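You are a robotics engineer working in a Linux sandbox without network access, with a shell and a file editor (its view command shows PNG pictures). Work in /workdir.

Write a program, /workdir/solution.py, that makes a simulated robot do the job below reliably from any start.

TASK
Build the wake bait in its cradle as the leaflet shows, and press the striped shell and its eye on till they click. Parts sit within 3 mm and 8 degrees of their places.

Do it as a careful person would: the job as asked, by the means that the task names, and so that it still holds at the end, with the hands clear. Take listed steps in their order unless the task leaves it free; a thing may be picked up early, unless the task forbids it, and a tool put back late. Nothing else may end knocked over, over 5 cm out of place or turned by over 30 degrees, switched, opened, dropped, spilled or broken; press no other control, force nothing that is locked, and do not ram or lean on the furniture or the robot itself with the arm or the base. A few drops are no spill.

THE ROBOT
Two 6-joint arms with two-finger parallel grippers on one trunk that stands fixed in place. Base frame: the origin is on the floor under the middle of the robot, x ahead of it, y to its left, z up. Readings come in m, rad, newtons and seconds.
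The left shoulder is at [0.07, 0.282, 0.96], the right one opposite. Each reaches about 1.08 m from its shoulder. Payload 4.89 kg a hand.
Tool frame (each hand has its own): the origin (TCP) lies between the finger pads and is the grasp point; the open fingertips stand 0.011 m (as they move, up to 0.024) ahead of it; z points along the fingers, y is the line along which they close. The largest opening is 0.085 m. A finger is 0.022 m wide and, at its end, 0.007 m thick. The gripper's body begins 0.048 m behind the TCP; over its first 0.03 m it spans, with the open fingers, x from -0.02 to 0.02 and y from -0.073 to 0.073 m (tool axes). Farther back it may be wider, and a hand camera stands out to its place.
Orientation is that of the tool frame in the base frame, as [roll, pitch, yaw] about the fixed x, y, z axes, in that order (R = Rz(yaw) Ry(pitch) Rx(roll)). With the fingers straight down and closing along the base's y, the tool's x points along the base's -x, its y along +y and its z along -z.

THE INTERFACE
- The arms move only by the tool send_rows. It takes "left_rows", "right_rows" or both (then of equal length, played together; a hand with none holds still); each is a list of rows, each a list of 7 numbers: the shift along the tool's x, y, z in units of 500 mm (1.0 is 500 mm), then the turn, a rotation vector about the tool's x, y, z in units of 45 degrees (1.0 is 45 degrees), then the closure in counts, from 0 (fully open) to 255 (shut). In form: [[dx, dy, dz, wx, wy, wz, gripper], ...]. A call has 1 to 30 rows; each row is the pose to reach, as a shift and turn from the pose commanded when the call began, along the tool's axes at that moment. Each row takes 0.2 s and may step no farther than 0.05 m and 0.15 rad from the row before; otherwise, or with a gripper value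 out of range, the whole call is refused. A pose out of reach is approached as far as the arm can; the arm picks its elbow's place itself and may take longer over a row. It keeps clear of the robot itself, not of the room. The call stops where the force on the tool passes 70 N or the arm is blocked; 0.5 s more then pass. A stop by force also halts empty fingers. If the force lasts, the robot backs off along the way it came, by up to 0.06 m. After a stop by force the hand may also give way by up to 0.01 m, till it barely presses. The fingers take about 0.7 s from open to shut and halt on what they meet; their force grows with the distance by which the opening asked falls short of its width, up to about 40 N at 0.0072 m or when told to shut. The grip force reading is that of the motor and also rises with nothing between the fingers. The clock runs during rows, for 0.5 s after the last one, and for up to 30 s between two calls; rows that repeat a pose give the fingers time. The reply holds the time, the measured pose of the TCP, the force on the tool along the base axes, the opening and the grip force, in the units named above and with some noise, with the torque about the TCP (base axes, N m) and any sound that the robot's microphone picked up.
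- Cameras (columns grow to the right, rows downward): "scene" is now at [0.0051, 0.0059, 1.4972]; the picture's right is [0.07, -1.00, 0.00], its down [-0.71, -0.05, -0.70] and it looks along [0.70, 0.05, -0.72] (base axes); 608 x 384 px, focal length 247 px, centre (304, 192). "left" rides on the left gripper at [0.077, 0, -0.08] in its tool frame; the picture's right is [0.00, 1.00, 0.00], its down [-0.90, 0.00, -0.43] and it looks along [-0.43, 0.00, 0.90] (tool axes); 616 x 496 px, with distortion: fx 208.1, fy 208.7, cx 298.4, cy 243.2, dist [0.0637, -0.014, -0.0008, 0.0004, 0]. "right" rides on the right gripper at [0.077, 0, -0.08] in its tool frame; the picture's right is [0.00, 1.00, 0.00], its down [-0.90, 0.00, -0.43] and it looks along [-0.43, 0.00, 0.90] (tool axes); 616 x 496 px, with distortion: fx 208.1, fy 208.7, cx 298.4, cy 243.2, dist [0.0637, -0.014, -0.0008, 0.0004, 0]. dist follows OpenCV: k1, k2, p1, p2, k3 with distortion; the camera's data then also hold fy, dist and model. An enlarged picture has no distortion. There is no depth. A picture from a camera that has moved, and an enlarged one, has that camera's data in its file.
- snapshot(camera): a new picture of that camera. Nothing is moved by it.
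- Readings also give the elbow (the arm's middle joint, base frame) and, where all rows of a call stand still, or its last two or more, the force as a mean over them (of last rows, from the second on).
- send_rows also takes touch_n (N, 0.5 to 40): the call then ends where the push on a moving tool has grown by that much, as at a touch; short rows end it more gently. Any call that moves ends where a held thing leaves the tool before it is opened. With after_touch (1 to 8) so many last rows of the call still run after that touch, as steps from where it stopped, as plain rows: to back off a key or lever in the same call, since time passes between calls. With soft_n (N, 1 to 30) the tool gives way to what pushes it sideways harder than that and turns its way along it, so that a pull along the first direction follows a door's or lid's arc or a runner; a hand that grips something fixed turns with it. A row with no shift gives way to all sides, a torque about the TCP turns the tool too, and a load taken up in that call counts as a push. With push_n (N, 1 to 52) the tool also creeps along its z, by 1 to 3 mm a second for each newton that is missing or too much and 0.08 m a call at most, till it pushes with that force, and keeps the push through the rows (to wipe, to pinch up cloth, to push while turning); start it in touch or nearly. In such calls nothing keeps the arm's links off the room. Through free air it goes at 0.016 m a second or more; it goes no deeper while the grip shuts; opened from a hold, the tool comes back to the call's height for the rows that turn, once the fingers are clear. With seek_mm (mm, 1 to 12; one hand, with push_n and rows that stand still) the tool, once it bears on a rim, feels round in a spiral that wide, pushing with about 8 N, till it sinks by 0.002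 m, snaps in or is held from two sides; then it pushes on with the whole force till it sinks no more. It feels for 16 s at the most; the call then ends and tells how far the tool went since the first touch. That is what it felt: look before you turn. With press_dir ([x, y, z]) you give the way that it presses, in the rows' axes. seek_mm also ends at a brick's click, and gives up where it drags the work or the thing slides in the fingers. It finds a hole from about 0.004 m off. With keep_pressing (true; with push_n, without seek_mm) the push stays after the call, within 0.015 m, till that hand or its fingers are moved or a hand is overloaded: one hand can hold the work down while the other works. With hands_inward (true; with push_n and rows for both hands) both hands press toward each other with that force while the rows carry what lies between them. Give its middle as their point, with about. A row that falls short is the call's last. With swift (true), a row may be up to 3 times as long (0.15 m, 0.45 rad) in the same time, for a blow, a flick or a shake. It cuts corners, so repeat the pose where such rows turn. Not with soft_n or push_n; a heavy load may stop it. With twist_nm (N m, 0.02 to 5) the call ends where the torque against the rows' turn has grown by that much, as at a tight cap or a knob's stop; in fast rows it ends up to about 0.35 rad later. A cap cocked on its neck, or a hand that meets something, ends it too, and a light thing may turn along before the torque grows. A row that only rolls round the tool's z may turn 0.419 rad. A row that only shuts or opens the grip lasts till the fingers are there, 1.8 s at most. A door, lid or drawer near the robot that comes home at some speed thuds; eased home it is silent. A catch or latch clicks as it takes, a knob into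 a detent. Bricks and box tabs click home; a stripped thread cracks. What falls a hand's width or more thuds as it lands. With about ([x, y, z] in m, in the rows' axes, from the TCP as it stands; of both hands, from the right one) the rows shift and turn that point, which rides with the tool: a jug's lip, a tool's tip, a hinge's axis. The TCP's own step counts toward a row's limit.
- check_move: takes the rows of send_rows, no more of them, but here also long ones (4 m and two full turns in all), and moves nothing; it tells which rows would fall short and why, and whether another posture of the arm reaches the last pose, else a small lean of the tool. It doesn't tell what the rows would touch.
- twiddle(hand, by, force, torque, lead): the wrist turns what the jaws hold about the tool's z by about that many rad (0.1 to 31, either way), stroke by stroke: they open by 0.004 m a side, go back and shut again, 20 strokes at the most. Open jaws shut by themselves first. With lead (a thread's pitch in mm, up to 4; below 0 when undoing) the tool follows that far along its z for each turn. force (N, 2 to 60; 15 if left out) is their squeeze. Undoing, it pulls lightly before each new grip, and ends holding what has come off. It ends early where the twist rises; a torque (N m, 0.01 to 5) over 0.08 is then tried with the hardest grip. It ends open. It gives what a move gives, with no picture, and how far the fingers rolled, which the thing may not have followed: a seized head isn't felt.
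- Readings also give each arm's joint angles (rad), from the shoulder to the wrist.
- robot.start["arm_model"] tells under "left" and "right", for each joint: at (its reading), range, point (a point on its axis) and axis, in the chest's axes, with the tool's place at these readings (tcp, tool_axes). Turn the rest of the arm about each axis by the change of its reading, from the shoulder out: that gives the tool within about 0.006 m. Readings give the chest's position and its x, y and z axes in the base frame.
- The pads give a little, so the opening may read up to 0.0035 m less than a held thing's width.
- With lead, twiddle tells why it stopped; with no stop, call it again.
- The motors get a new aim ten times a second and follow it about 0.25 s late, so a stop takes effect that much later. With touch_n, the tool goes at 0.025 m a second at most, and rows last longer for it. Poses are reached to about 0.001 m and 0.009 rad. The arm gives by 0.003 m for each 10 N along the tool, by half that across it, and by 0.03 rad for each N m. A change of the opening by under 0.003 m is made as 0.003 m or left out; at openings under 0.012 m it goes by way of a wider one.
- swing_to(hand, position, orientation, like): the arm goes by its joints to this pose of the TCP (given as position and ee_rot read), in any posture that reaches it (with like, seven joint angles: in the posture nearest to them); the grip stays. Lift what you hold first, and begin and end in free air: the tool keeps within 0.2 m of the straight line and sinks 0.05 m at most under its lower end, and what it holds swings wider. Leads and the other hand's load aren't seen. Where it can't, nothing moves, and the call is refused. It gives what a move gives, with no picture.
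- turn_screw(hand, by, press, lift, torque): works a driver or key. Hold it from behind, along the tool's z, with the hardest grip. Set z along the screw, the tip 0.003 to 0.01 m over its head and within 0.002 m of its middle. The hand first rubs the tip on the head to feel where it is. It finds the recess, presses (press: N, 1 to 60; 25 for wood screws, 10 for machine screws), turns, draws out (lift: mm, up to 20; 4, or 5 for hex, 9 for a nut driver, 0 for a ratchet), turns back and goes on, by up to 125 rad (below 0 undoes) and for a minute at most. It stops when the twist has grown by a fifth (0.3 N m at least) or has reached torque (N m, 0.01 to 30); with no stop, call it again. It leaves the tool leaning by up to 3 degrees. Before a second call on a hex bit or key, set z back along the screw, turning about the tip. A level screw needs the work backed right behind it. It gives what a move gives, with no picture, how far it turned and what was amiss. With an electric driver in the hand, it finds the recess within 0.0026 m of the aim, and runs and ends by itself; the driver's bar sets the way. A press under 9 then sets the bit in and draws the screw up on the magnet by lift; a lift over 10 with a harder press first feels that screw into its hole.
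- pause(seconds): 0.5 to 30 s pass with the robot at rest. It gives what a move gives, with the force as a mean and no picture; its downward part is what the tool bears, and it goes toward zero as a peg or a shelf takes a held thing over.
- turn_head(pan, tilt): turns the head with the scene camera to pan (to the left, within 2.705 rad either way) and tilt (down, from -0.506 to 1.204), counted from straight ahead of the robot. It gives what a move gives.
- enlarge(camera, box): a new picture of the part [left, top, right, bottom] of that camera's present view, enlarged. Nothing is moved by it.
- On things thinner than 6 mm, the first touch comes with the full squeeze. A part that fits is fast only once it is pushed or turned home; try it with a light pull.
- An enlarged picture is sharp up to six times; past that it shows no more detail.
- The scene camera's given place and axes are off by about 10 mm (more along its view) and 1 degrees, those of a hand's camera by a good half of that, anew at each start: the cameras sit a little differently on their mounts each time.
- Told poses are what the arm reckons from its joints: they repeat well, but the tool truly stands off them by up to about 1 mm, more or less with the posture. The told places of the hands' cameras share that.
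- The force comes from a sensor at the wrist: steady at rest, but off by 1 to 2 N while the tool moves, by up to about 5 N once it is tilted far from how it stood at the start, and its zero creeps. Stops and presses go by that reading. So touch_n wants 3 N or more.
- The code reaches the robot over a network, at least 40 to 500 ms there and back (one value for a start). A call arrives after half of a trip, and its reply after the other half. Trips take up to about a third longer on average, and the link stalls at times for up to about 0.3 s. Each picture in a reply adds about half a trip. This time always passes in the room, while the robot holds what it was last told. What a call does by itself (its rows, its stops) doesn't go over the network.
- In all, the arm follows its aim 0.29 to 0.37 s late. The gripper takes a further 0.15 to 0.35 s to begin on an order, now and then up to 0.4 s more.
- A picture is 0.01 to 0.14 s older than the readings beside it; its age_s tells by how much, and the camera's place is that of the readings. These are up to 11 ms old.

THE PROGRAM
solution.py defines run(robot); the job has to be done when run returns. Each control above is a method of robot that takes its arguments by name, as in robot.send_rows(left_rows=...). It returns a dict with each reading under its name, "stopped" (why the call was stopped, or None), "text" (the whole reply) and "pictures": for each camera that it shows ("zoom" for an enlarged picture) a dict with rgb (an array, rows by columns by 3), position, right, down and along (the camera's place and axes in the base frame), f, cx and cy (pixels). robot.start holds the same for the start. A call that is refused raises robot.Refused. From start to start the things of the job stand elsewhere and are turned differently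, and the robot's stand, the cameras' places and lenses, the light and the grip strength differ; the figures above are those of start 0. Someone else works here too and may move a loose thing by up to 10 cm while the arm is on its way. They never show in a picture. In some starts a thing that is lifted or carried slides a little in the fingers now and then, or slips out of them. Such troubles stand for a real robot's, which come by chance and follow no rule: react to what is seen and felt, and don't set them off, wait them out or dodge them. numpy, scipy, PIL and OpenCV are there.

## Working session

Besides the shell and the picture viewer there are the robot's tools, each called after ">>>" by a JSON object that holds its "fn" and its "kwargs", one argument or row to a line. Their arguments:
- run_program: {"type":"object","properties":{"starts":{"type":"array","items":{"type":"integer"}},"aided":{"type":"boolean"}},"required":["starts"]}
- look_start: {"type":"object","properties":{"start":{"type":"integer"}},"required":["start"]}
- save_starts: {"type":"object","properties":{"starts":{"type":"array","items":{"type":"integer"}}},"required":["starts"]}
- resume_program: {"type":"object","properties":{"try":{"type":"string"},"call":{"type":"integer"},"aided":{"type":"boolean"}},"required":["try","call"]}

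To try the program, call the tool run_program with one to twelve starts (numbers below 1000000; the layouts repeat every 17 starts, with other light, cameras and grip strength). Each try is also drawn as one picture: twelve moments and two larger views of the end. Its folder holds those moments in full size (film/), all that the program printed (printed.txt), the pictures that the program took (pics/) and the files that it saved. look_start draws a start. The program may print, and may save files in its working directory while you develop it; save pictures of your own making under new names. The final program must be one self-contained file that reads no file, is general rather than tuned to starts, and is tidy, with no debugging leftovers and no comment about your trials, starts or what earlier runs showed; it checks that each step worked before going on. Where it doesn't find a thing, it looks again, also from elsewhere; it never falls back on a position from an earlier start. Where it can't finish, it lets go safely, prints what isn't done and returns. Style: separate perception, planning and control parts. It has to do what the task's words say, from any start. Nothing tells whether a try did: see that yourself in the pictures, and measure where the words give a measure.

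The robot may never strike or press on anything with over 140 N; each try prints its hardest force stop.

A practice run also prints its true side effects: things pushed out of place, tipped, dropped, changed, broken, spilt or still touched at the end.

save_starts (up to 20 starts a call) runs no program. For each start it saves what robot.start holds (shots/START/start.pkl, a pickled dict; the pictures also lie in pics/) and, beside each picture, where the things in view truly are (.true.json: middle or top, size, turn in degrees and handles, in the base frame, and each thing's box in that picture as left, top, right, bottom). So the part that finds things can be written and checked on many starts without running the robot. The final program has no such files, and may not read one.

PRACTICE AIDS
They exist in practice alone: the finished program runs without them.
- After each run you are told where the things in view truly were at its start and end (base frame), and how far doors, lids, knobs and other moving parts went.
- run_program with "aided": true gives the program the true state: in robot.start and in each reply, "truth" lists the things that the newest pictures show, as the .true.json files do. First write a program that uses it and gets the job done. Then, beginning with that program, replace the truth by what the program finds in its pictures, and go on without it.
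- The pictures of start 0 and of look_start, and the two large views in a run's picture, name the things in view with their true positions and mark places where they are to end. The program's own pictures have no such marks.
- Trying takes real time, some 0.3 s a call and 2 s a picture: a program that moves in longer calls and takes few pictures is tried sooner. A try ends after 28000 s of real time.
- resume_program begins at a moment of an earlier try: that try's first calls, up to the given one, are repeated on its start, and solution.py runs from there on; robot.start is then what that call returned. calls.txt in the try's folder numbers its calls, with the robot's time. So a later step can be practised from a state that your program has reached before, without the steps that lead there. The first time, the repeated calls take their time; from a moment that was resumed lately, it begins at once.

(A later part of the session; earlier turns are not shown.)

```bash
cd /workdir; cat src/38_parts.py src/40_world.py
```

```text
# ======================================================================================
# Perception: the small parts
# ======================================================================================

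class Sheet:
    """A view laid onto the part of a level grid that it covers, with its edges as vectors of twice their angle."""

    def __init__(self, view, grid, height):
        grid = grid.around(np.isfinite(view.overhead(view.open, grid, height)))
        self.view, self.grid, self.height = view, grid, height
        smoothing = 0.4 * grid.cell * view.f / (view.origin[2] - height)
        colour = view.overhead(np.log(blur(view.soft, max(smoothing, 0.3)) + 20), grid, height)
        dx, dy = (cv2.Sobel(colour, cv2.CV_32F, *order) / 8 for order in ((1, 0), (0, 1)))
        edges = np.dstack([(dx * dx - dy * dy).sum(2), (2 * dx * dy).sum(2)])
        self.reached = np.isfinite(edges[..., 0])
        self.edges = blur(np.nan_to_num(edges / (np.hypot(edges[..., :1], edges[..., 1:]) + 0.04 ** 2)), 0.7)

    def cells(self, points):
        """Where points appear on the sheet."""
        rays = points - self.view.origin
        return self.grid.cells(self.view.origin + rays * (self.height - self.view.origin[2]) / rays[..., 2:])

    def lifted(self, image, grid, height):
        """An image on the sheet as it would lie on another grid, at another height."""
        corner, step = self.cells(np.array([grid.point(0, 0, height), grid.point(1, 1, height)]))
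        return cv2.warpAffine(image, np.c_[np.diag(step - corner), corner], grid.size,
                              flags=cv2.WARP_INVERSE_MAP | cv2.INTER_LINEAR, borderValue=np.nan)

    def roundness(self):
        """How far the edges run round each cell like those of a small part, on all sides alike."""
        n = np.arange(-14 * MM, 14.1 * MM, self.grid.cell)
        angle, ring = np.arctan2(n[:, None], n), np.exp(-0.5 * ((np.hypot(n, n[:, None]) - 6.6 * MM) / (2.3 * MM)) ** 2)
        waves = [np.cos(2 * angle), np.sin(2 * angle), np.cos(angle), np.sin(angle), 1]
        *harmonics, mean = (sum(cv2.filter2D(self.edges[..., i], -1, wave * waves[i] * ring / ring.sum()) for i in (0, 1))
                            for wave in waves)
        return (mean - np.maximum(0.7 * np.hypot(*harmonics[:2]), np.hypot(*harmonics[2:]))).clip(0)

    def match(self, shape, at, offsets):
        """How well the shape's marks meet edges, for its pose shifted by each offset."""
        found = marks(shape, at, self.view, 1.5 * MM)
        if len(found.points) < 8:
            return np.zeros(len(offsets))
        cells = self.cells(apply(at, found.points))
        along = self.cells(apply(at, found.points + 1e-4 * found.along)) - cells
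        angle = 2 * np.arctan2(along[:, 0], -along[:, 1])
        edges = sample(self.edges, cells + (self.cells(place(at) + offsets) - self.cells(place(at)))[:, None])
        wave = np.c_[np.cos(angle), np.sin(angle)].astype(np.float32)
        met = (edges[..., 0] * wave[:, 0] + edges[..., 1] * wave[:, 1]).clip(-0.2, 0.6)
        return met.mean(1) - 0.7 * np.linalg.norm(met @ (wave - wave.mean(0)), axis=1) / len(wave)


def spots(tint, sheets, grid, ground, allowed):
    """The places where all sheets show something small of this colour, the clearest first."""
    cues = []
    for sheet in sheets:
        colour = np.nan_to_num(sheet.view.overhead(sheet.view.tint(tint), sheet.grid, sheet.height))
        cue = blur(colour, 5 * MM / grid.cell) if tint == LIP.tint else blur(colour, 2 * MM / grid.cell) * sheet.roundness
        cues.append(np.where(sheet.reached, cue, np.nan).astype(np.float32))
    heights = np.arange(ground.min() + 6 * MM, ground.max() + 26 * MM, 3 * MM)
    layers = np.array([consensus((sheet.lifted(cue, grid, height) for sheet, cue in zip(sheets, cues)), 2)
                       * (abs(height - ground - 15 * MM) < 10 * MM) for height in heights])
    best = layers.max(0) * allowed
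    rows, columns = np.nonzero((best == cv2.dilate(best, grid.disc(7 * MM))) & (best > 0.03))
    order = np.argsort(-best[rows, columns])
    return [grid.point(column, row, heights[layers[:, row, column].argmax()]) for row, column in zip(rows[order], columns[order])]


PLUG_RESTS = tilts(((0.7, 8), (np.pi / 2, 24)))[:-12]
RESTS = {
    SLUG: np.delete(PLUG_RESTS, range(1, 9), 0), BARREL: PLUG_RESTS, BALL: tilts(()),
    EYE: pairs(tilts(((0.5, 6), (1.0, 10), (1.4, 12))), FLIPS),
    LIP: pairs(spins(36), turn(Y, [0, np.pi / 2])),
}


def matches(shape, sheets, poses, across, heights):
    """Each pose at the best of some offsets, with its score, the best first. Each sheet may be off by one step."""
    offsets = corners(across, across, heights)
    scores = np.array([[sheet.match(shape, at, offsets) for at in poses] for sheet in sheets])
    scores = scores.reshape(-1, len(across), len(across), len(heights))
    scores = (0.3 * scores + 0.7 * ndimage.maximum_filter(scores, (1, 3, 3, 1))).reshape(len(sheets), len(poses), -1).mean(0)
    return [(pose(offsets[scores[i].argmax()]) @ poses[i], scores[i].max()) for i in np.argsort(-scores.max(1))]


def lowest(shape, at):
    return apply(at, shape.bulk)[..., 2].min(-1)


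def settled(shape, at, floor):
    """The pose laid flat on the floor, if that is about how the part lies. A round part is rolled till its y is level."""
    hull = Solid(np.vstack([body.points for body in shape.bodies]))
    normals, depths = hull.planes[:, :3] @ at[:3, :3].T, -hull.planes @ np.r_[hull.middle, 1]
    tilt = angle_between(normals, -Z)
    face = np.argmin(depths + MM * tilt + (tilt > 0.09))
    rest = nudged(at, np.r_[0 * X, rotvec(swing(normals[face], -Z))])
    rest = shift(z=floor - lowest(shape, rest)) @ rest
    if tilt[face] < 0.09 and distance(rest, at) < 1.5 * MM:
        at = rest
    return at @ turn(Z, np.arctan2(at[2, 1], at[2, 0]) * (shape in AXES))


def coloured(shape, at, views):
    """How far the views show a shape's own colour at a pose (0 to 1)."""
    body = shape.solids[0]
    inner = apply(at, body.middle + 0.75 * (body.points - body.middle))
    share = np.median([sample(view.tint(shape.tint), view.project(inner)[None]).mean() for view in views])
    return ramp(share, 0.35, 0.75) if shape.tint == "grey" else ramp(share, 0.1, 0.4)


def recognise(shape, sheets, spot, floor, close):
    """The best pose for a small part that rests on or a little above the floor near a spot; close views get a wider search."""
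    sheets = sorted(sheets, key=lambda sheet: np.linalg.norm(sheet.view.origin - spot) + ~sheet.view.sees(spot[None])[0])[:4]
    sheets = sheets[:max(2, sum(sheet.view.sees(spot[None])[0] for sheet in sheets))]
    views, body = [sheet.view for sheet in sheets], BARREL if shape is HANGER else shape
    rests = [shift(*spot[:2], floor - lowest(body, rest)) @ rest for rest in RESTS[body]]
    steps = 8 if close or shape is LIP else 4
    across = np.arange(-steps, steps + 1) * (2 if shape is LIP else 1.4) * MM

    def refined(shape, at):
        return fit(shape, at, views, (2, 1.2, 0.7), (3, 3, 3, 20, 20, 20))

    fits = []
    for at, score in matches(body, sheets, rests, across, np.arange(0, FIXTURE_HEIGHT, 2 * MM))[:5 if close else 3]:
        fits.append(refined(body, at))
        fits[-1].likeness = score * coloured(body, fits[-1].pose, views)
    found = max(fits, key=lambda each: each.promise)
    if shape is not HANGER:
        return found
    turned = found.pose @ spins(60)
    low = lowest(HANGER, turned)
    wires = matches(BARE_WIRE, sheets, turned[low > min(floor, low.max()) - 4 * MM], np.arange(-1, 2) * MM, [0])
    best = max((refined(HANGER, at) for at, _ in wires[:5 if close else 1]), key=lambda each: each.support)
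    return Fit(HANGER, best.pose, best.support, found.likeness)


KINDS = ((HANGER,), (EYE,), (LIP,), (SLUG, BALL))


def kind_of(shape):
    return next(kind for kind in KINDS if shape in kind)


def identify(kind, sheets, spot, floor, close=False):
    """The likeliest of some shapes of one colour near a spot."""
    return max((recognise(shape, sheets, spot, floor, close) for shape in kind), key=lambda found: found.promise)


def candidates(kind, sheets, grid, ground, allowed, count):
    """What may be small parts of a kind, none twice. The clearest spots keep some promise even where nothing fits them well."""
    found, kept = [], []
    for rank, spot in enumerate(spots(kind[0].tint, sheets, grid, ground, allowed)[:count]):
        found.append(identify(kind, sheets, spot, ground[grid.index(spot)]))
        found[-1].likeness = max(found[-1].likeness, 0.6 / (2 + rank))
    for each in sorted(found, key=lambda each: -each.promise):
        if each.promise > 0.03 and all(distance(each.pose, other.pose) > 8 * MM for other in kept):
            kept.append(each)
    return kept


def shaken(found, views):
    """A fit improved by starting it again from nearby poses."""
    jolts = [np.r_[size * MM * axis, 0 * X] for size in (-5, -2.5, 2.5, 5) for axis in (X, Y, Z)]
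    jolts += [np.r_[np.cross(9 * MM * Z, tilt), tilt] for tilt in circle(0.2, n=6)]
    for _ in range(3):
        before = found.support
        for jolt in jolts:
            other = fit(found.shape, nudged(found.pose, jolt), views, (3, 1.5, 0.7), (4, 4, 4, 20, 20, 20))
            found = replace(other, likeness=found.likeness) if other.support > found.support + 0.01 else found
        if found.support < before + 0.05:
            break
    return found


def close_up(kind, views, spot, floor):
    """The small part of a kind that close views show at a spot, if any."""
    found = identify(kind, [Sheet(view, Grid(spot, 0.05, MM), spot[2]) for view in views], spot, floor, close=True)
    return shaken(found, views) if found.promise > 0.12 else None


def in_hand(shape, held, tool, view, depth_slack):
    """Fit a part between the pads. One view tells its distance only by its size, so that has a slack (mm) of its own."""
    at, pad_axis = tool @ held, tool[:3, 1]
    across = unit(np.cross(pad_axis, place(at) - view.origin))
    frame, roll = pose(rot=np.c_[across, pad_axis, np.cross(across, pad_axis)]), 5 if shape is HANGER else 1.5

    def fitted(guess, slack, method=fit):
        return method(shape, guess, [view], (2.4, 1.2, 0.6, 0.3), (2, 0.7, slack, roll, 5, roll), frame=frame)

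    slides = [np.r_[slide * MM * across, tilt * min(0.3, 7 * MM / shape.size) * pad_axis]
              for slide in (0, -3.5, 3.5, -7, 7) for tilt in (0, -1, 1)]
    kept = fitted(at, 0.3 if shape is LIP else depth_slack, refit)
    slid = max((fitted(nudged(at, slide), 3) for slide in slides), key=lambda each: each.support)
    if abs((place(kept.pose) - place(at)) @ across) < MM and kept.support > slid.support - 0.12:
        return kept
    return fitted(slid.pose, 1, refit) if shape is HANGER else slid


# ======================================================================================
# Perception: what is known of the bench
# ======================================================================================

class Bench:
    """The cradle, the board, what stands around them, the loose parts, and the parts that are built in.

    A loose part whose support is 0 has not been seen since it was last handled.
    """

    def __init__(self, cradle):
        self.cradle, self.lure = cradle, cradle @ shift(z=SHELL_DEPTH)
        self.board = shift(*cradle[:2, 3], cradle[2, 3] - PLATE_HEIGHT)
        self.grid = Grid(place(cradle), 0.5, 10 * MM)
        self.flat = np.full(self.grid.size[::-1], self.table, np.float32)
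        self.fixed = self.flat + CLUTTER_HEIGHT
        self.loose, self.built, self.clicked = [], [], []
        self.stale = True

    @property
    def table(self):
        return self.board[2, 3] - BOARD_HEIGHT

    def move_cradle(self, cradle):
        self.cradle, self.lure = cradle, cradle @ inv(self.cradle) @ self.lure

    def lay_out(self, board):
        """Map the board and the table around it."""
        self.board = board
        self.grid = Grid(place(board), (np.ptp(apply(board, BOARD_EDGE)[:, :2], axis=0) / 2 + 0.13).round(3), MM)
        self.flat = np.where(self.under(BOARD, board), board[2, 3], self.table).astype(np.float32)
        self.fixed = self.flat + CLUTTER_HEIGHT

    def furnish(self, views):
        """Map the stands on the board and the large things around it."""
        covered = self.under(BOARD, self.board, 6 * MM) | self.under(CRADLE, self.cradle, 8 * MM)
        for part in self.loose:
            covered |= self.under(part.shape, part.pose, 10 * MM)
        taken = clutter(bare_table(views, self.grid, self.board) | covered, self.grid) & ~covered
        behind = np.arange(self.grid.size[0]) > self.grid.cells(apply(self.board, BOARD_EDGE))[:, 0].max()
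        wooden = stands(views, self.grid, self.board)
        for shape, at in self.things():
            if shape in SHELLS:
                wooden &= ~self.under(shape, at, 8 * MM)
        self.fixed = self.flat + (taken * np.where(behind, LEAFLET_HEIGHT, CLUTTER_HEIGHT) + wooden * FIXTURE_HEIGHT).astype(np.float32)

    def under(self, shape, at, margin=0.0):
        return self.grid.footprint(apply(at, shape.bulk), margin)

    def seat(self, step):
        """Where a part rests in the lure; one that has still to be pressed home stands a little proud."""
        return self.lure @ shift(z=MM * (step.crown is not None and step not in self.clicked)) @ step.seat

    def seated(self, step, at):
        """Whether a pose is that of a part in its seat; the striped shell may stick a little higher until it is pressed."""
        miss = (place(at) - place(self.seat(step))) / [1, 1, 2 if step is UPPER_SHELL else 1]
        return np.linalg.norm(miss) < 2.4 * MM and askew(step.shape, self.seat(step), at) < np.radians(6.5)

    def lies_flat(self, part):
        """Whether a part has the bare board under all of it."""
        return (abs(self.heights(part)[self.under(part.shape, part.pose)] - self.board[2, 3]) > MM).mean() < 0.02

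    def over_cradle(self, part):
        return (self.under(CRADLE, self.cradle) & self.under(part.shape, part.pose)).any()

    def hemmed_in(self, part):
        """Whether one of the large things around the board is within a hand's width of a part."""
        return (self.fixed - self.flat)[self.under(part.shape, part.pose, 0.07)].max() > 2 * FIXTURE_HEIGHT

    def base(self):
        """The shape that the next part goes into, with its pose made level at its proper height."""
        shape, at, height = CRADLE, self.cradle, PLATE_HEIGHT
        for step in (LOWER_SHELL, UPPER_SHELL):
            if step in self.built:
                shape, at = step.shape, self.seat(step)
                height = PLATE_HEIGHT + SHELL_DEPTH + distance(at, self.lure)
        return shape, shift(z=self.board[2, 3] + height - at[2, 3]) @ level(at)

    def move_base(self, at):
        shape, _ = self.base()
        if shape is CRADLE:
            self.move_cradle(level(at))
        else:
            self.lure = at @ inv(self.seat(UPPER_SHELL if shape is STRIPED else LOWER_SHELL)) @ self.lure

    def blockers(self, but=None):
        """The bodies of the parts that are built in, as they block a view."""
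        return [(solid, self.seat(step)) for step in self.built if step is not but for solid in step.shape.solids]

    def pending(self):
        return [step for step in STEPS if step not in (self.built if step.crown is None else self.clicked)]

    def things(self):
        """The shapes on the board with their poses."""
        return ([(CRADLE, self.cradle)] + [(step.shape, self.seat(step)) for step in self.built]
                + [(part.shape, part.pose) for part in self.loose])

    def heaped(self, heights, things):
        heights = heights.copy()
        for shape, at in things:
            for body in shape.bodies:
                cells, tops = body.roof(at, self.grid)
                heights[cells] = np.maximum(heights[cells], tops)
        return heights

    def ground(self):
        """The heights of the surfaces on which a small part may lie."""
        plate = np.where(self.under(CRADLE, self.cradle), self.cradle[2, 3], self.flat).astype(np.float32)
        return self.heaped(plate, [thing for thing in self.things() if thing[0] is POCKETED])

    def floor_under(self, part):
        """The height of the surface on which a part rests, its stand left aside."""
        points = apply(part.pose, part.shape.bulk)
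        levels = self.ground()[self.grid.index(points)]
        return max(levels[levels < points[:, 2].min() + 3 * MM], default=self.table)

    def open_to_search(self, ground):
        """The cells where a small part may lie that is not yet known."""
        allowed = self.fixed < ground + 2 * FIXTURE_HEIGHT
        allowed[:, :int(self.grid.cells(apply(self.board, BOARD_EDGE))[:, 0].min() - 60)] = False
        for peg in apply(self.cradle, PEGS):
            allowed &= ~self.grid.footprint(circle(8 * MM, peg))
        for shape, at in self.things()[1:]:
            for loop in POCKETS if shape is POCKETED else [shape.bulk]:
                allowed &= ~self.grid.footprint(apply(at, loop), 3 * MM)
        return allowed

    def add(self, part):
        """Enter a loose part; a ball that is well above the ground has a stand under it."""
        bottom, floor = lowest(part.shape, part.pose), self.floor_under(part)
        if part.shape not in SHELLS:
            part.pose = settled(part.shape, part.pose, floor)
        if part.shape is BALL and bottom > floor + 6 * MM:
            self.fixed[self.grid.footprint(circle(5 * MM, place(part.pose)))] = bottom + 2 * MM
        self.loose.append(part)

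    def build(self, step, part):
        self.loose.remove(part)
        self.built.append(step)

    def doubt(self, step):
        """Take a part that was built in for a loose one that has to be looked at."""
        self.built.remove(step)
        self.add(Fit(step.shape, self.seat(step), 0))

    def occupied(self, at):
        """Whether a known small part or a peg of the cradle takes up this place."""
        places = [place(where) for shape, where in self.things()[1:] if shape not in SHELLS]
        return np.linalg.norm([*places, *apply(self.cradle, PEGS + 8 * MM * Z)] - place(at), axis=1).min() < 9.5 * MM

    def missing(self, shape):
        """How many parts of a shape are neither built in nor known to lie about."""
        return sum(step.shape is shape for step in STEPS) - sum(each is shape for each, _ in self.things())

    def heights(self, without=None, daring=0):
        """The height of everything but one loose part.

        The large things around the board are mapped on the safe side; daring (0 to 3) takes them for slimmer and lower.
        """
        rise = self.fixed - self.flat
        if daring:
            shrunk = cv2.erode(rise, self.grid.disc(3 * daring * MM)) * (1 - 0.12 * daring)
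            rise = np.where(rise > 2 * FIXTURE_HEIGHT, shrunk, rise)
        if without is not None:
            rise[self.under(without.shape, without.pose, MM)] = 0
        return self.heaped(self.flat + rise, [thing for thing in self.things() if not without or thing[1] is not without.pose])
```

```bash
cd /workdir; cat src/70_arm.py src/80_crew.py src/82_survey.py
```

```text
# ======================================================================================
# Control: one arm
# ======================================================================================

class Slip(Trouble):
    """What a hand held has left it."""

    def __init__(self, arm):
        super().__init__(f"a part slipped out of the {arm.side} hand")
        self.arm = arm


class Arm:
    """One arm with its gripper and camera."""

    SHIFT_GRAIN, TURN_GRAIN = MM, np.radians(0.5)       # the arm takes its aims in steps of this size

    def __init__(self, robot, side):
        self.robot, self.side = robot, side
        model, chest = robot.start["arm_model"][side], np.array(robot.start["chest position"])
        self.kin = Kinematics(model, chest)
        self.camera = HandCamera(robot.start["pictures"][side], pose(model["tcp"] + chest, np.transpose(model["tool_axes"])))
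        self.home = pose([0.42, np.sign(self.kin.base[1]) * 0.45, 1.08]) @ DOWN
        self.closure, self.load, self.heard = 0, None, ""
        self.drift = np.eye(4)      # from the tool's pose as read to its pose as the last picture tells it
        self.read(robot.start)

    @property
    def tool(self):
        return self.reading @ self.drift

    def read(self, reply):
        rot = Rotation.from_euler("xyz", reply[f"{self.side}_ee_rot"]).as_matrix()
        self.reading, self.opening = pose(reply[f"{self.side}_position"], rot), reply[f"{self.side}_gripper_width"]

    def call(self, control, **arguments):
        try:
            reply = getattr(self.robot, control)(**arguments)
        except self.robot.Refused as refusal:
            raise Trouble(str(refusal)) from refusal
        self.heard += str(reply.get("heard") or "")
        return reply

    def play(self, poses, **options):
        """Send tool poses as rows; returns whether the call ended at a touch."""
        steps = self.drift @ inv(self.tool) @ np.asarray(poses) @ inv(self.drift)
        rows = np.c_[place(steps) / 0.5, rotvec(steps) / (np.pi / 4), np.full(len(steps), self.closure)]
        reply = self.call("send_rows", **{f"{self.side}_rows": rows.tolist()}, **options)
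        self.read(reply)
        stopped = reply["stopped"] or ""
        if "left the tool" in stopped:
            raise Slip(self)
        if stopped and "as was asked" not in stopped:
            raise Surprise(f"the {self.side} hand was stopped: {stopped}")
        return bool(stopped)

    def follow(self, poses):
        """Follow a path through free air and come to rest at its end."""
        for part in np.array_split([*poses, poses[-1]], len(poses) // 24 + 1):
            self.play(part)
            if distance(self.tool, part[-1]) > 8 * MM:
                raise Trouble(f"the {self.side} hand fell short of its way")

    def glide(self, goal, step=0.012):
        """Go straight to a pose. Out of a push the hand lags behind its aim, so it may take more than one call."""
        for _ in range(4):
            self.play([*self.kin.between(self.tool, goal, step, 0.1)[:28], goal])
            if distance(self.tool, goal) < 1.8 * MM:
                return
        raise Trouble(f"the {self.side} hand does not reach its aim")

    def rise_to(self, height):
        if height > self.tool[2, 3] + MM:
            self.glide(shift(z=height - self.tool[2, 3]) @ self.tool, 0.008)

    @contextlib.contextmanager
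    def dipping(self, extra=0.0):
        """Whatever happens meanwhile, the hand afterwards rises straight to its present height, or by some extra more."""
        height = self.tool[2, 3] + extra
        try:
            yield
        finally:
            self.rise_to(height)

    def line_up(self, goal, points):
        """Bring some points of the tool's frame over their places, more finely than the grain of the arm's aims."""
        def miss(tools):
            offsets = apply(tools, points) - apply(goal, points)
            offsets[..., 2] -= offsets[..., 2].mean(-1, keepdims=True)
            return np.hypot(np.sqrt((offsets ** 2).sum(-1).mean(-1)), 0.015 * np.linalg.norm(rotvec(tools @ inv(goal)), axis=-1))

        for _ in range(4):
            turns = np.round(rotvec(goal @ inv(self.tool)) / self.TURN_GRAIN) + corners(*[range(-2, 3)] * 3)
            rot = (turn(turns * self.TURN_GRAIN) @ self.tool)[:, :3, :3]
            way = apply(goal, points).mean(0) - rot @ points.mean(0) - place(self.tool)
            options = pose(place(self.tool) + np.round(way / self.SHIFT_GRAIN) * self.SHIFT_GRAIN, rot)
            if miss(self.tool) < miss(options).min() + 0.1 * MM and distance(self.tool, goal) < 2 * MM:
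                return
            self.play([options[miss(options).argmin()]] * 2)

    def feel(self, goal, step, newtons=TOUCH):
        """Go straight toward a pose until the tool touches something; returns whether it did."""
        poses = [*self.kin.between(self.tool, goal, step, 0.05), goal]
        return any(self.play(part, touch_n=newtons) for part in np.array_split(poses, len(poses) // 31 + 1))

    def lower(self, depth, step, newtons=TOUCH):
        return self.feel(shift(z=-depth) @ self.tool, step, newtons)

    def push(self, newtons):
        self.play([self.tool] * 6, push_n=newtons)

    def wipe(self, move, newtons):
        """Make a level move while pressing down."""
        way = self.kin.between(self.tool, pose(move) @ self.tool, 5 * MM, 0.1)
        self.play([self.tool, *way, way[-1]], push_n=newtons, press_dir=(-self.reading[2, :3]).tolist())

    def jaws(self, opening):
        closure = int(np.clip(round(255 * (1 - opening / FULL_OPENING)), 0, 255))
        if closure != self.closure:
            self.closure = closure
            self.play([self.tool] * 2)

    def look(self, target, span):
        """A picture of the given width around a point."""
        picture = self.call("enlarge", camera=self.side, box=self.camera.frame(self.tool, target, span))["pictures"]["zoom"]
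        self.drift = inv(self.reading) @ camera_pose(picture) @ inv(self.camera.told_mount)
        return View(picture, self.camera, hand_solids(self.tool, self.opening))


# ======================================================================================
# Control: both arms at the bench
# ======================================================================================

class Crew:
    """The two arms, of which one works while the other waits at home."""

    def __init__(self, arms, bench):
        self.arms, self.bench = arms, bench
        self.planner = Planner([arm.kin for arm in arms], [arm.home for arm in arms], bench)

    def partner(self, arm):
        return self.arms[arm is self.arms[0]]

    def holder(self):
        return next((arm for arm in self.arms if arm.load), None)

    def heard_click(self):
        """Whether something has snapped in since this was last asked."""
        clicked = any("snap" in arm.heard for arm in self.arms)
        for arm in self.arms:
            arm.heard = ""
        return clicked

    def travel(self, arm, goal, alone=True):
        """Move a hand through free air, by way of its home if there is no other way."""
        other = self.partner(arm)
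        if alone:
            self.park(other)
        load = apply(arm.load.held, arm.load.shape.bulk[::3]) if arm.load else np.zeros((1, 3))
        path = functools.partial(plan_path, arm.kin, opening=arm.opening, terrain=self.planner.terrain(),
                                 other=arm_cloud(other.kin, other.tool, other.opening), load=load)
        try:
            poses = path(arm.tool, goal)
        except Trouble:
            poses = np.vstack([path(arm.tool, arm.home), path(arm.home, goal)])
        arm.follow(poses)

    def park(self, arm):
        if distance(arm.tool, arm.home) > 0.02:
            self.travel(arm, arm.home, alone=False)

    def view(self, target, direction, reach, span, arm=None, yaw=None, bearing=0.12):
        """A picture of a point from about this direction and distance, by the arm that is best placed for it."""
        options = []
        for each in [arm] if arm else self.arms:
            tool, cost = plan_view(each.kin, each.camera.mount, each.kin.split(each.tool)[1] if yaw is None else yaw,
                                   target, direction, reach, self.planner.terrain(), bearing)
            cost += 0.8 * (distance(each.tool, each.home) < 0.02) + 2 * max(abs(target[1] - each.kin.base[1]) - 0.45, 0)
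            options.append((cost, tool, each))
        _, tool, arm = cheaper(*options)
        if tool is None:
            raise Trouble("no camera can get a view there")
        self.travel(arm, tool)
        arm.jaws(FULL_OPENING)
        return arm.look(target, span)


# ======================================================================================
# Control: looking
# ======================================================================================

SEEN, SURE = 0.4, 0.6       # the supports from which a fit is believed where a thing is expected, and anywhere


def sight_cradle(robot):
    """The cradle's rough pose, from the head's camera."""
    rows, columns = robot.start["pictures"]["scene"]["rgb"].shape[:2]
    middle = [columns // 4, rows // 4, 3 * columns // 4, 3 * rows // 4]
    for pan, tilt in ((0, 0.75), (0.35, 0.75), (-0.35, 0.75), (0, 0.5), (0, 1.0)):
        robot.turn_head(pan=pan, tilt=tilt)
        view = View(robot.enlarge(camera="scene", box=middle)["pictures"]["zoom"])
        found = find_large(CRADLE, [view], Grid((0.8, 0), (0.5, 0.7), 4 * MM), USUAL_HEIGHT, 15)
        if found.support > SEEN:
            return level(found.pose)
    raise Trouble("the cradle is not to be seen")


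class Surveyor:
    """Takes the pictures that keep the knowledge of the bench up to date."""

    # Azimuth and angle of the camera, yaw of the hand and bearing of the target, for the left arm.
    CALIBRATION_VIEWS = ((0, 0, 0, 0.1), (3.1, 0.6, -0.6, 0.35), (1.9, 0.6, 1.0, 0.3),
                         (0, 0, 1.6, 0.0), (1.5, 0.4, 2.8, 0.3), (-2.3, 0.5, -1.6, 0.1))
    CLOSE_VIEWS = ((0, 0.15), (2.2, 0.55), (-2.2, 0.55))
    SWEEPS = ((5, 3, 0.3), (7, 4, 0.22))        # pictures along and across the board, and their distance
    SEARCHES = ((4, 2), (150, 6))               # spots tried for each missing part, and close looks that may be in vain

    def __init__(self, crew):
        self.crew, self.bench = crew, crew.bench
        self.decoys = []        # poses at which a close look showed no part

    def cradle_in(self, view):
        return find_large(CRADLE, [view], Grid(place(self.bench.cradle), 0.3, 2 * MM), self.bench.cradle[2, 3], 20)

    def circle_cradle(self, arm):
        """Fits and sightings of the cradle from several sides."""
        bench, side, sightings, mounts = self.bench, np.sign(arm.kin.base[1]), [], []
        found = self.cradle_in(self.crew.view(place(bench.cradle), Z, 0.34, 0.5, arm))
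        if found.support > SEEN:
            bench.move_cradle(level(found.pose))
        for azimuth, angle, yaw, bearing in self.CALIBRATION_VIEWS:
            view = self.crew.view(place(bench.cradle), slanted(side * azimuth, angle), 0.27, 0.31, arm, side * yaw, bearing)
            found = self.cradle_in(view)
            sightings.append((found, sighting(view, found.pose)))
            mounts.append(place(inv(arm.reading) @ view.told))
        arm.camera.told_mount[:3, 3] = np.mean(mounts, 0)
        return sightings

    def calibrate(self):
        """Find the cradle exactly, and with it how each hand's camera sits and sees colours."""
        seen = [each for arm in self.crew.arms for each in self.circle_cradle(arm)]
        best = max((found for found, _ in seen), key=lambda found: found.support).pose
        sightings = [each for found, each in seen if found.support > 0.55 and found.pose[:3, 0] @ best[:3, 0] > 0.99]
        views = [view for view, *_ in sightings]
        if min(sum(view.lens is arm.camera for view in views) for arm in self.crew.arms) < 4:
            raise Trouble("the hands' cameras do not see the cradle well")
        cradle, scatter = calibrate(sightings, level(best))
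        if scatter > 3.5 * MM:
            for arm in self.crew.arms:
                arm.camera.correction = np.eye(4)
            raise Trouble("the pictures do not agree on where the cradle is")
        self.bench.move_cradle(cradle)
        ring = corners((-0.14, 0.14), (-0.08, 0.08), (-PLATE_HEIGHT,))[[0, 2, 3, 1]]
        self.match_colours(views, apply(cradle, trace(ring, 5 * MM)[0]))

    @staticmethod
    def match_colours(views, points_on_board):
        for lens in {view.lens for view in views}:
            lens.board_colour = median_colour([view for view in views if view.lens is lens], points_on_board)

    def find_board(self):
        middle = place(self.bench.cradle) - PLATE_HEIGHT * Z
        views = []
        for arm in self.crew.arms[::-1]:
            views.append(self.crew.view(middle, Z, 0.42, 0.9, arm, bearing=0.3))
            found = find_large(BOARD, views, Grid(middle, 0.6, 5 * MM), middle[2], 1)
            if found.support > SEEN:
                return self.bench.lay_out(shift(z=middle[2] - found.pose[2, 3]) @ level(found.pose))
        raise Trouble("the board is not to be seen")

    def sweep(self, along, across, reach):
        """Overlapping pictures of the board and its surroundings."""
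        board = self.bench.board
        spots = [(x, y, 0) for i, y in enumerate(np.linspace(0.29, -0.29, along) * np.sign(board[1, 1]))
                 for x in np.linspace(-0.143, 0.143, across)[::(-1) ** i]]
        views = [self.crew.view(spot, Z, reach, 1.6 * reach) for spot in apply(board, spots)]
        self.match_colours(views, apply(board, corners(np.linspace(-0.16, 0.16, 17), np.linspace(-0.27, 0.27, 28), (0,))))
        return views

    def take_stock(self):
        """Map the bench afresh and find the loose parts, with a closer sweep if any is missing.

        A doubtful find is taken only where there is no other part for the next step.
        """
        bench, doubtful = self.bench, []
        for sweep in self.SWEEPS:
            known = [part for part in bench.loose if part.support > SURE]
            sheets = self.map_bench(self.sweep(*sweep))
            for depth, patience in self.SEARCHES:
                doubtful += self.find_small_parts(self.hints(sheets, depth), known, patience)
            self.search_seats()
            if not any(bench.missing(step.shape) for step in STEPS):
                break
        for part in sorted(doubtful, key=self.prospect, reverse=True):
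            if part.shape is bench.pending()[0].shape and all(other.shape is not part.shape for other in bench.loose):
                self.enter(part)
        bench.stale = False

    def prospect(self, find):
        """The promise of a find, which fades with each close look there that was in vain."""
        return find.promise * 0.6 ** sum(distance(find.pose, decoy) < 9 * MM for decoy in self.decoys)

    def find_large_things(self, views):
        bench = self.bench
        grid = Grid(place(bench.board), (0.3, 0.41), 3 * MM)
        on_board = grid.footprint(apply(bench.board, BOARD_EDGE), 0.04)
        plate = find_large(PLATE, views, grid, bench.board[2, 3] + PLATE_HEIGHT, 1, on_board)
        if plate.support > SEEN:
            bench.move_cradle(max(level(plate.pose) @ spins(2), key=lambda at: at[:3, 0] @ bench.cradle[:3, 0]))
        for shape, height in ((POCKETED, SHELL_DEPTH), (STRIPED, 4 * MM)):
            for floor in (0, PLATE_HEIGHT, PLATE_HEIGHT + SHELL_DEPTH) if bench.missing(shape) else ():
                found = find_large(shape, views, grid, bench.board[2, 3] + floor + height, 3 if floor == 0 else 15, on_board)
                if found.support > SEEN:
                    bench.add(found)
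                    break

    def map_bench(self, views):
        """Enter the large things; returns the views laid onto the bench."""
        bench = self.bench
        bench.loose = []
        self.find_large_things(views)
        bench.furnish(views)
        return [Sheet(view, bench.grid, bench.board[2, 3] + 10 * MM) for view in views]

    def hints(self, sheets, depth):
        """What may be the small parts that are missing, the likeliest first; depth is the count of spots tried for each."""
        bench, ground = self.bench, self.bench.ground()
        allowed = bench.open_to_search(ground)
        counts = {kind: depth * sum(map(bench.missing, kind)) for kind in KINDS}
        hints = [hint for kind in KINDS if counts[kind] for hint in candidates(kind, sheets, bench.grid, ground, allowed, counts[kind])]
        return sorted(hints, key=self.prospect, reverse=True)

    def find_small_parts(self, hints, known, patience):
        """Enter the known parts that are still in their places and look closely at the other hints; returns the doubtful finds."""
        misses = []
        for hint in hints:
            kind, spot = kind_of(hint.shape), place(hint.pose)
            if self.bench.occupied(hint.pose) or not any(map(self.bench.missing, kind)):
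                continue
            same = [part for part in known if part.shape in kind and distance(part.pose, hint.pose) < 3.5 * MM]
            if same:
                self.enter(same[0])
            elif len(misses) < patience:
                found = self.identify(kind, self.close_views(spot), spot)
                if not (found and found.support > SURE and self.enter(found)):
                    misses.append(found)
                    self.decoys.append(hint.pose)
        return [found for found in misses if found and found.support > SEEN]

    def search_seats(self):
        """Look whether a small part that is missing has fallen into an open seat."""
        bench = self.bench
        for step in bench.pending() if LOWER_SHELL in bench.built else ():
            if step.shape is bench.pending()[0].shape and step.shape not in SHELLS and bench.missing(step.shape):
                self.enter(self.confirm(step.shape, bench.seat(step), self.close_views(place(bench.seat(step)))))

    def enter(self, part):
        """Enter a part that was found unless it is one too many or known already; returns whether it was."""
        new = part is not None and self.bench.missing(part.shape) and (part.shape in SHELLS or not self.bench.occupied(part.pose))
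        if new:
            self.bench.add(part)
        return new

    def close_views(self, spot, reach=0.2, span=0.11):
        return [self.crew.view(spot, slanted(*direction), reach, span) for direction in self.CLOSE_VIEWS]

    def identify(self, kind, views, spot):
        return close_up(kind, views, spot, self.bench.ground()[self.bench.grid.index(spot)])

    def confirm(self, shape, at, views):
        """The fit of a part if it is about where it is thought to be."""
        found = refit(shape, at, views, (3, 1.5, 0.8), (3, 3, 3, 6, 6, 10), self.bench.blockers())
        return found if found.support > SURE else None

    def find_again(self, part):
        """Look at a part that was handled; if it is not there, the whole bench has to be searched."""
        spot = place(part.pose)
        views = self.close_views(spot, 0.26, 0.32) if part.shape in SHELLS else self.close_views(spot)
        self.bench.loose.remove(part)
        found = self.confirm(part.shape, part.pose, views)
        if found is None and part.shape in SHELLS:
            found = find_large(part.shape, views, Grid(spot, 0.2, 2 * MM), spot[2], 15)
        elif found is None:
            found = self.identify(kind_of(part.shape), views, spot)
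        if not (found and found.support > SURE and self.enter(found)):
            self.bench.stale = True

    def refit_base(self, arm, step):
        """Fit what a part goes into from where the hand is, so that the arm's errors of posture drop out."""
        bench = self.bench
        shape, at = bench.base()
        blockers = bench.blockers(but=UPPER_SHELL if shape is STRIPED else LOWER_SHELL)
        blockers += [(solid, arm.tool @ arm.load.held) for solid in arm.load.shape.solids]
        view = arm.look(place(bench.seat(step)), 0.24 if step.shape in SHELLS else 0.11)
        found = fit(shape, at, [view], (4, 2, 1, 0.6), (3, 3, 0.8, 0.5 if shape is CRADLE else 2.5, 0.5, 2), blockers, at)
        if found.support < SEEN:
            if shape is POCKETED:
                bench.doubt(LOWER_SHELL)
            raise Surprise(f"the {shape.name} is not where it was")
        if step.shape is EYE:
            view = arm.look(apply(found.pose, SOCKET), 0.05)
            socket = fit(EYE_SOCKET, found.pose, [view], (1.2, 0.6), (1.5, 1.5, 0.2, 0.2, 0.1, 0.1), blockers, at)
            found = socket if socket.support > SEEN else found
        bench.move_base(found.pose)

    def sits(self, step, at, views):
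        """Whether the views show a part in its seat."""
        bench = self.bench
        found = refit(step.shape, at, views, (2, 1, 0.6), (1.5, 1.5, 2, 3, 3, 5), bench.blockers(but=step), bench.lure)
        sits = found.support > (SURE if step is LOWER_SHELL else SEEN) and bench.seated(step, found.pose)
        if sits and step is LOWER_SHELL:
            bench.lure = found.pose
        return sits

    def inspect(self):
        """Before the lure is shut, look whether its parts are still in their seats; returns whether all could be judged."""
        bench = self.bench
        views = self.close_views(place(bench.lure), 0.22, 0.24)
        for step in sorted(bench.built, key=STEPS.index):
            if not self.sits(step, bench.seat(step), views):
                bench.doubt(step)
                if step is LOWER_SHELL:
                    return False
        return True
```

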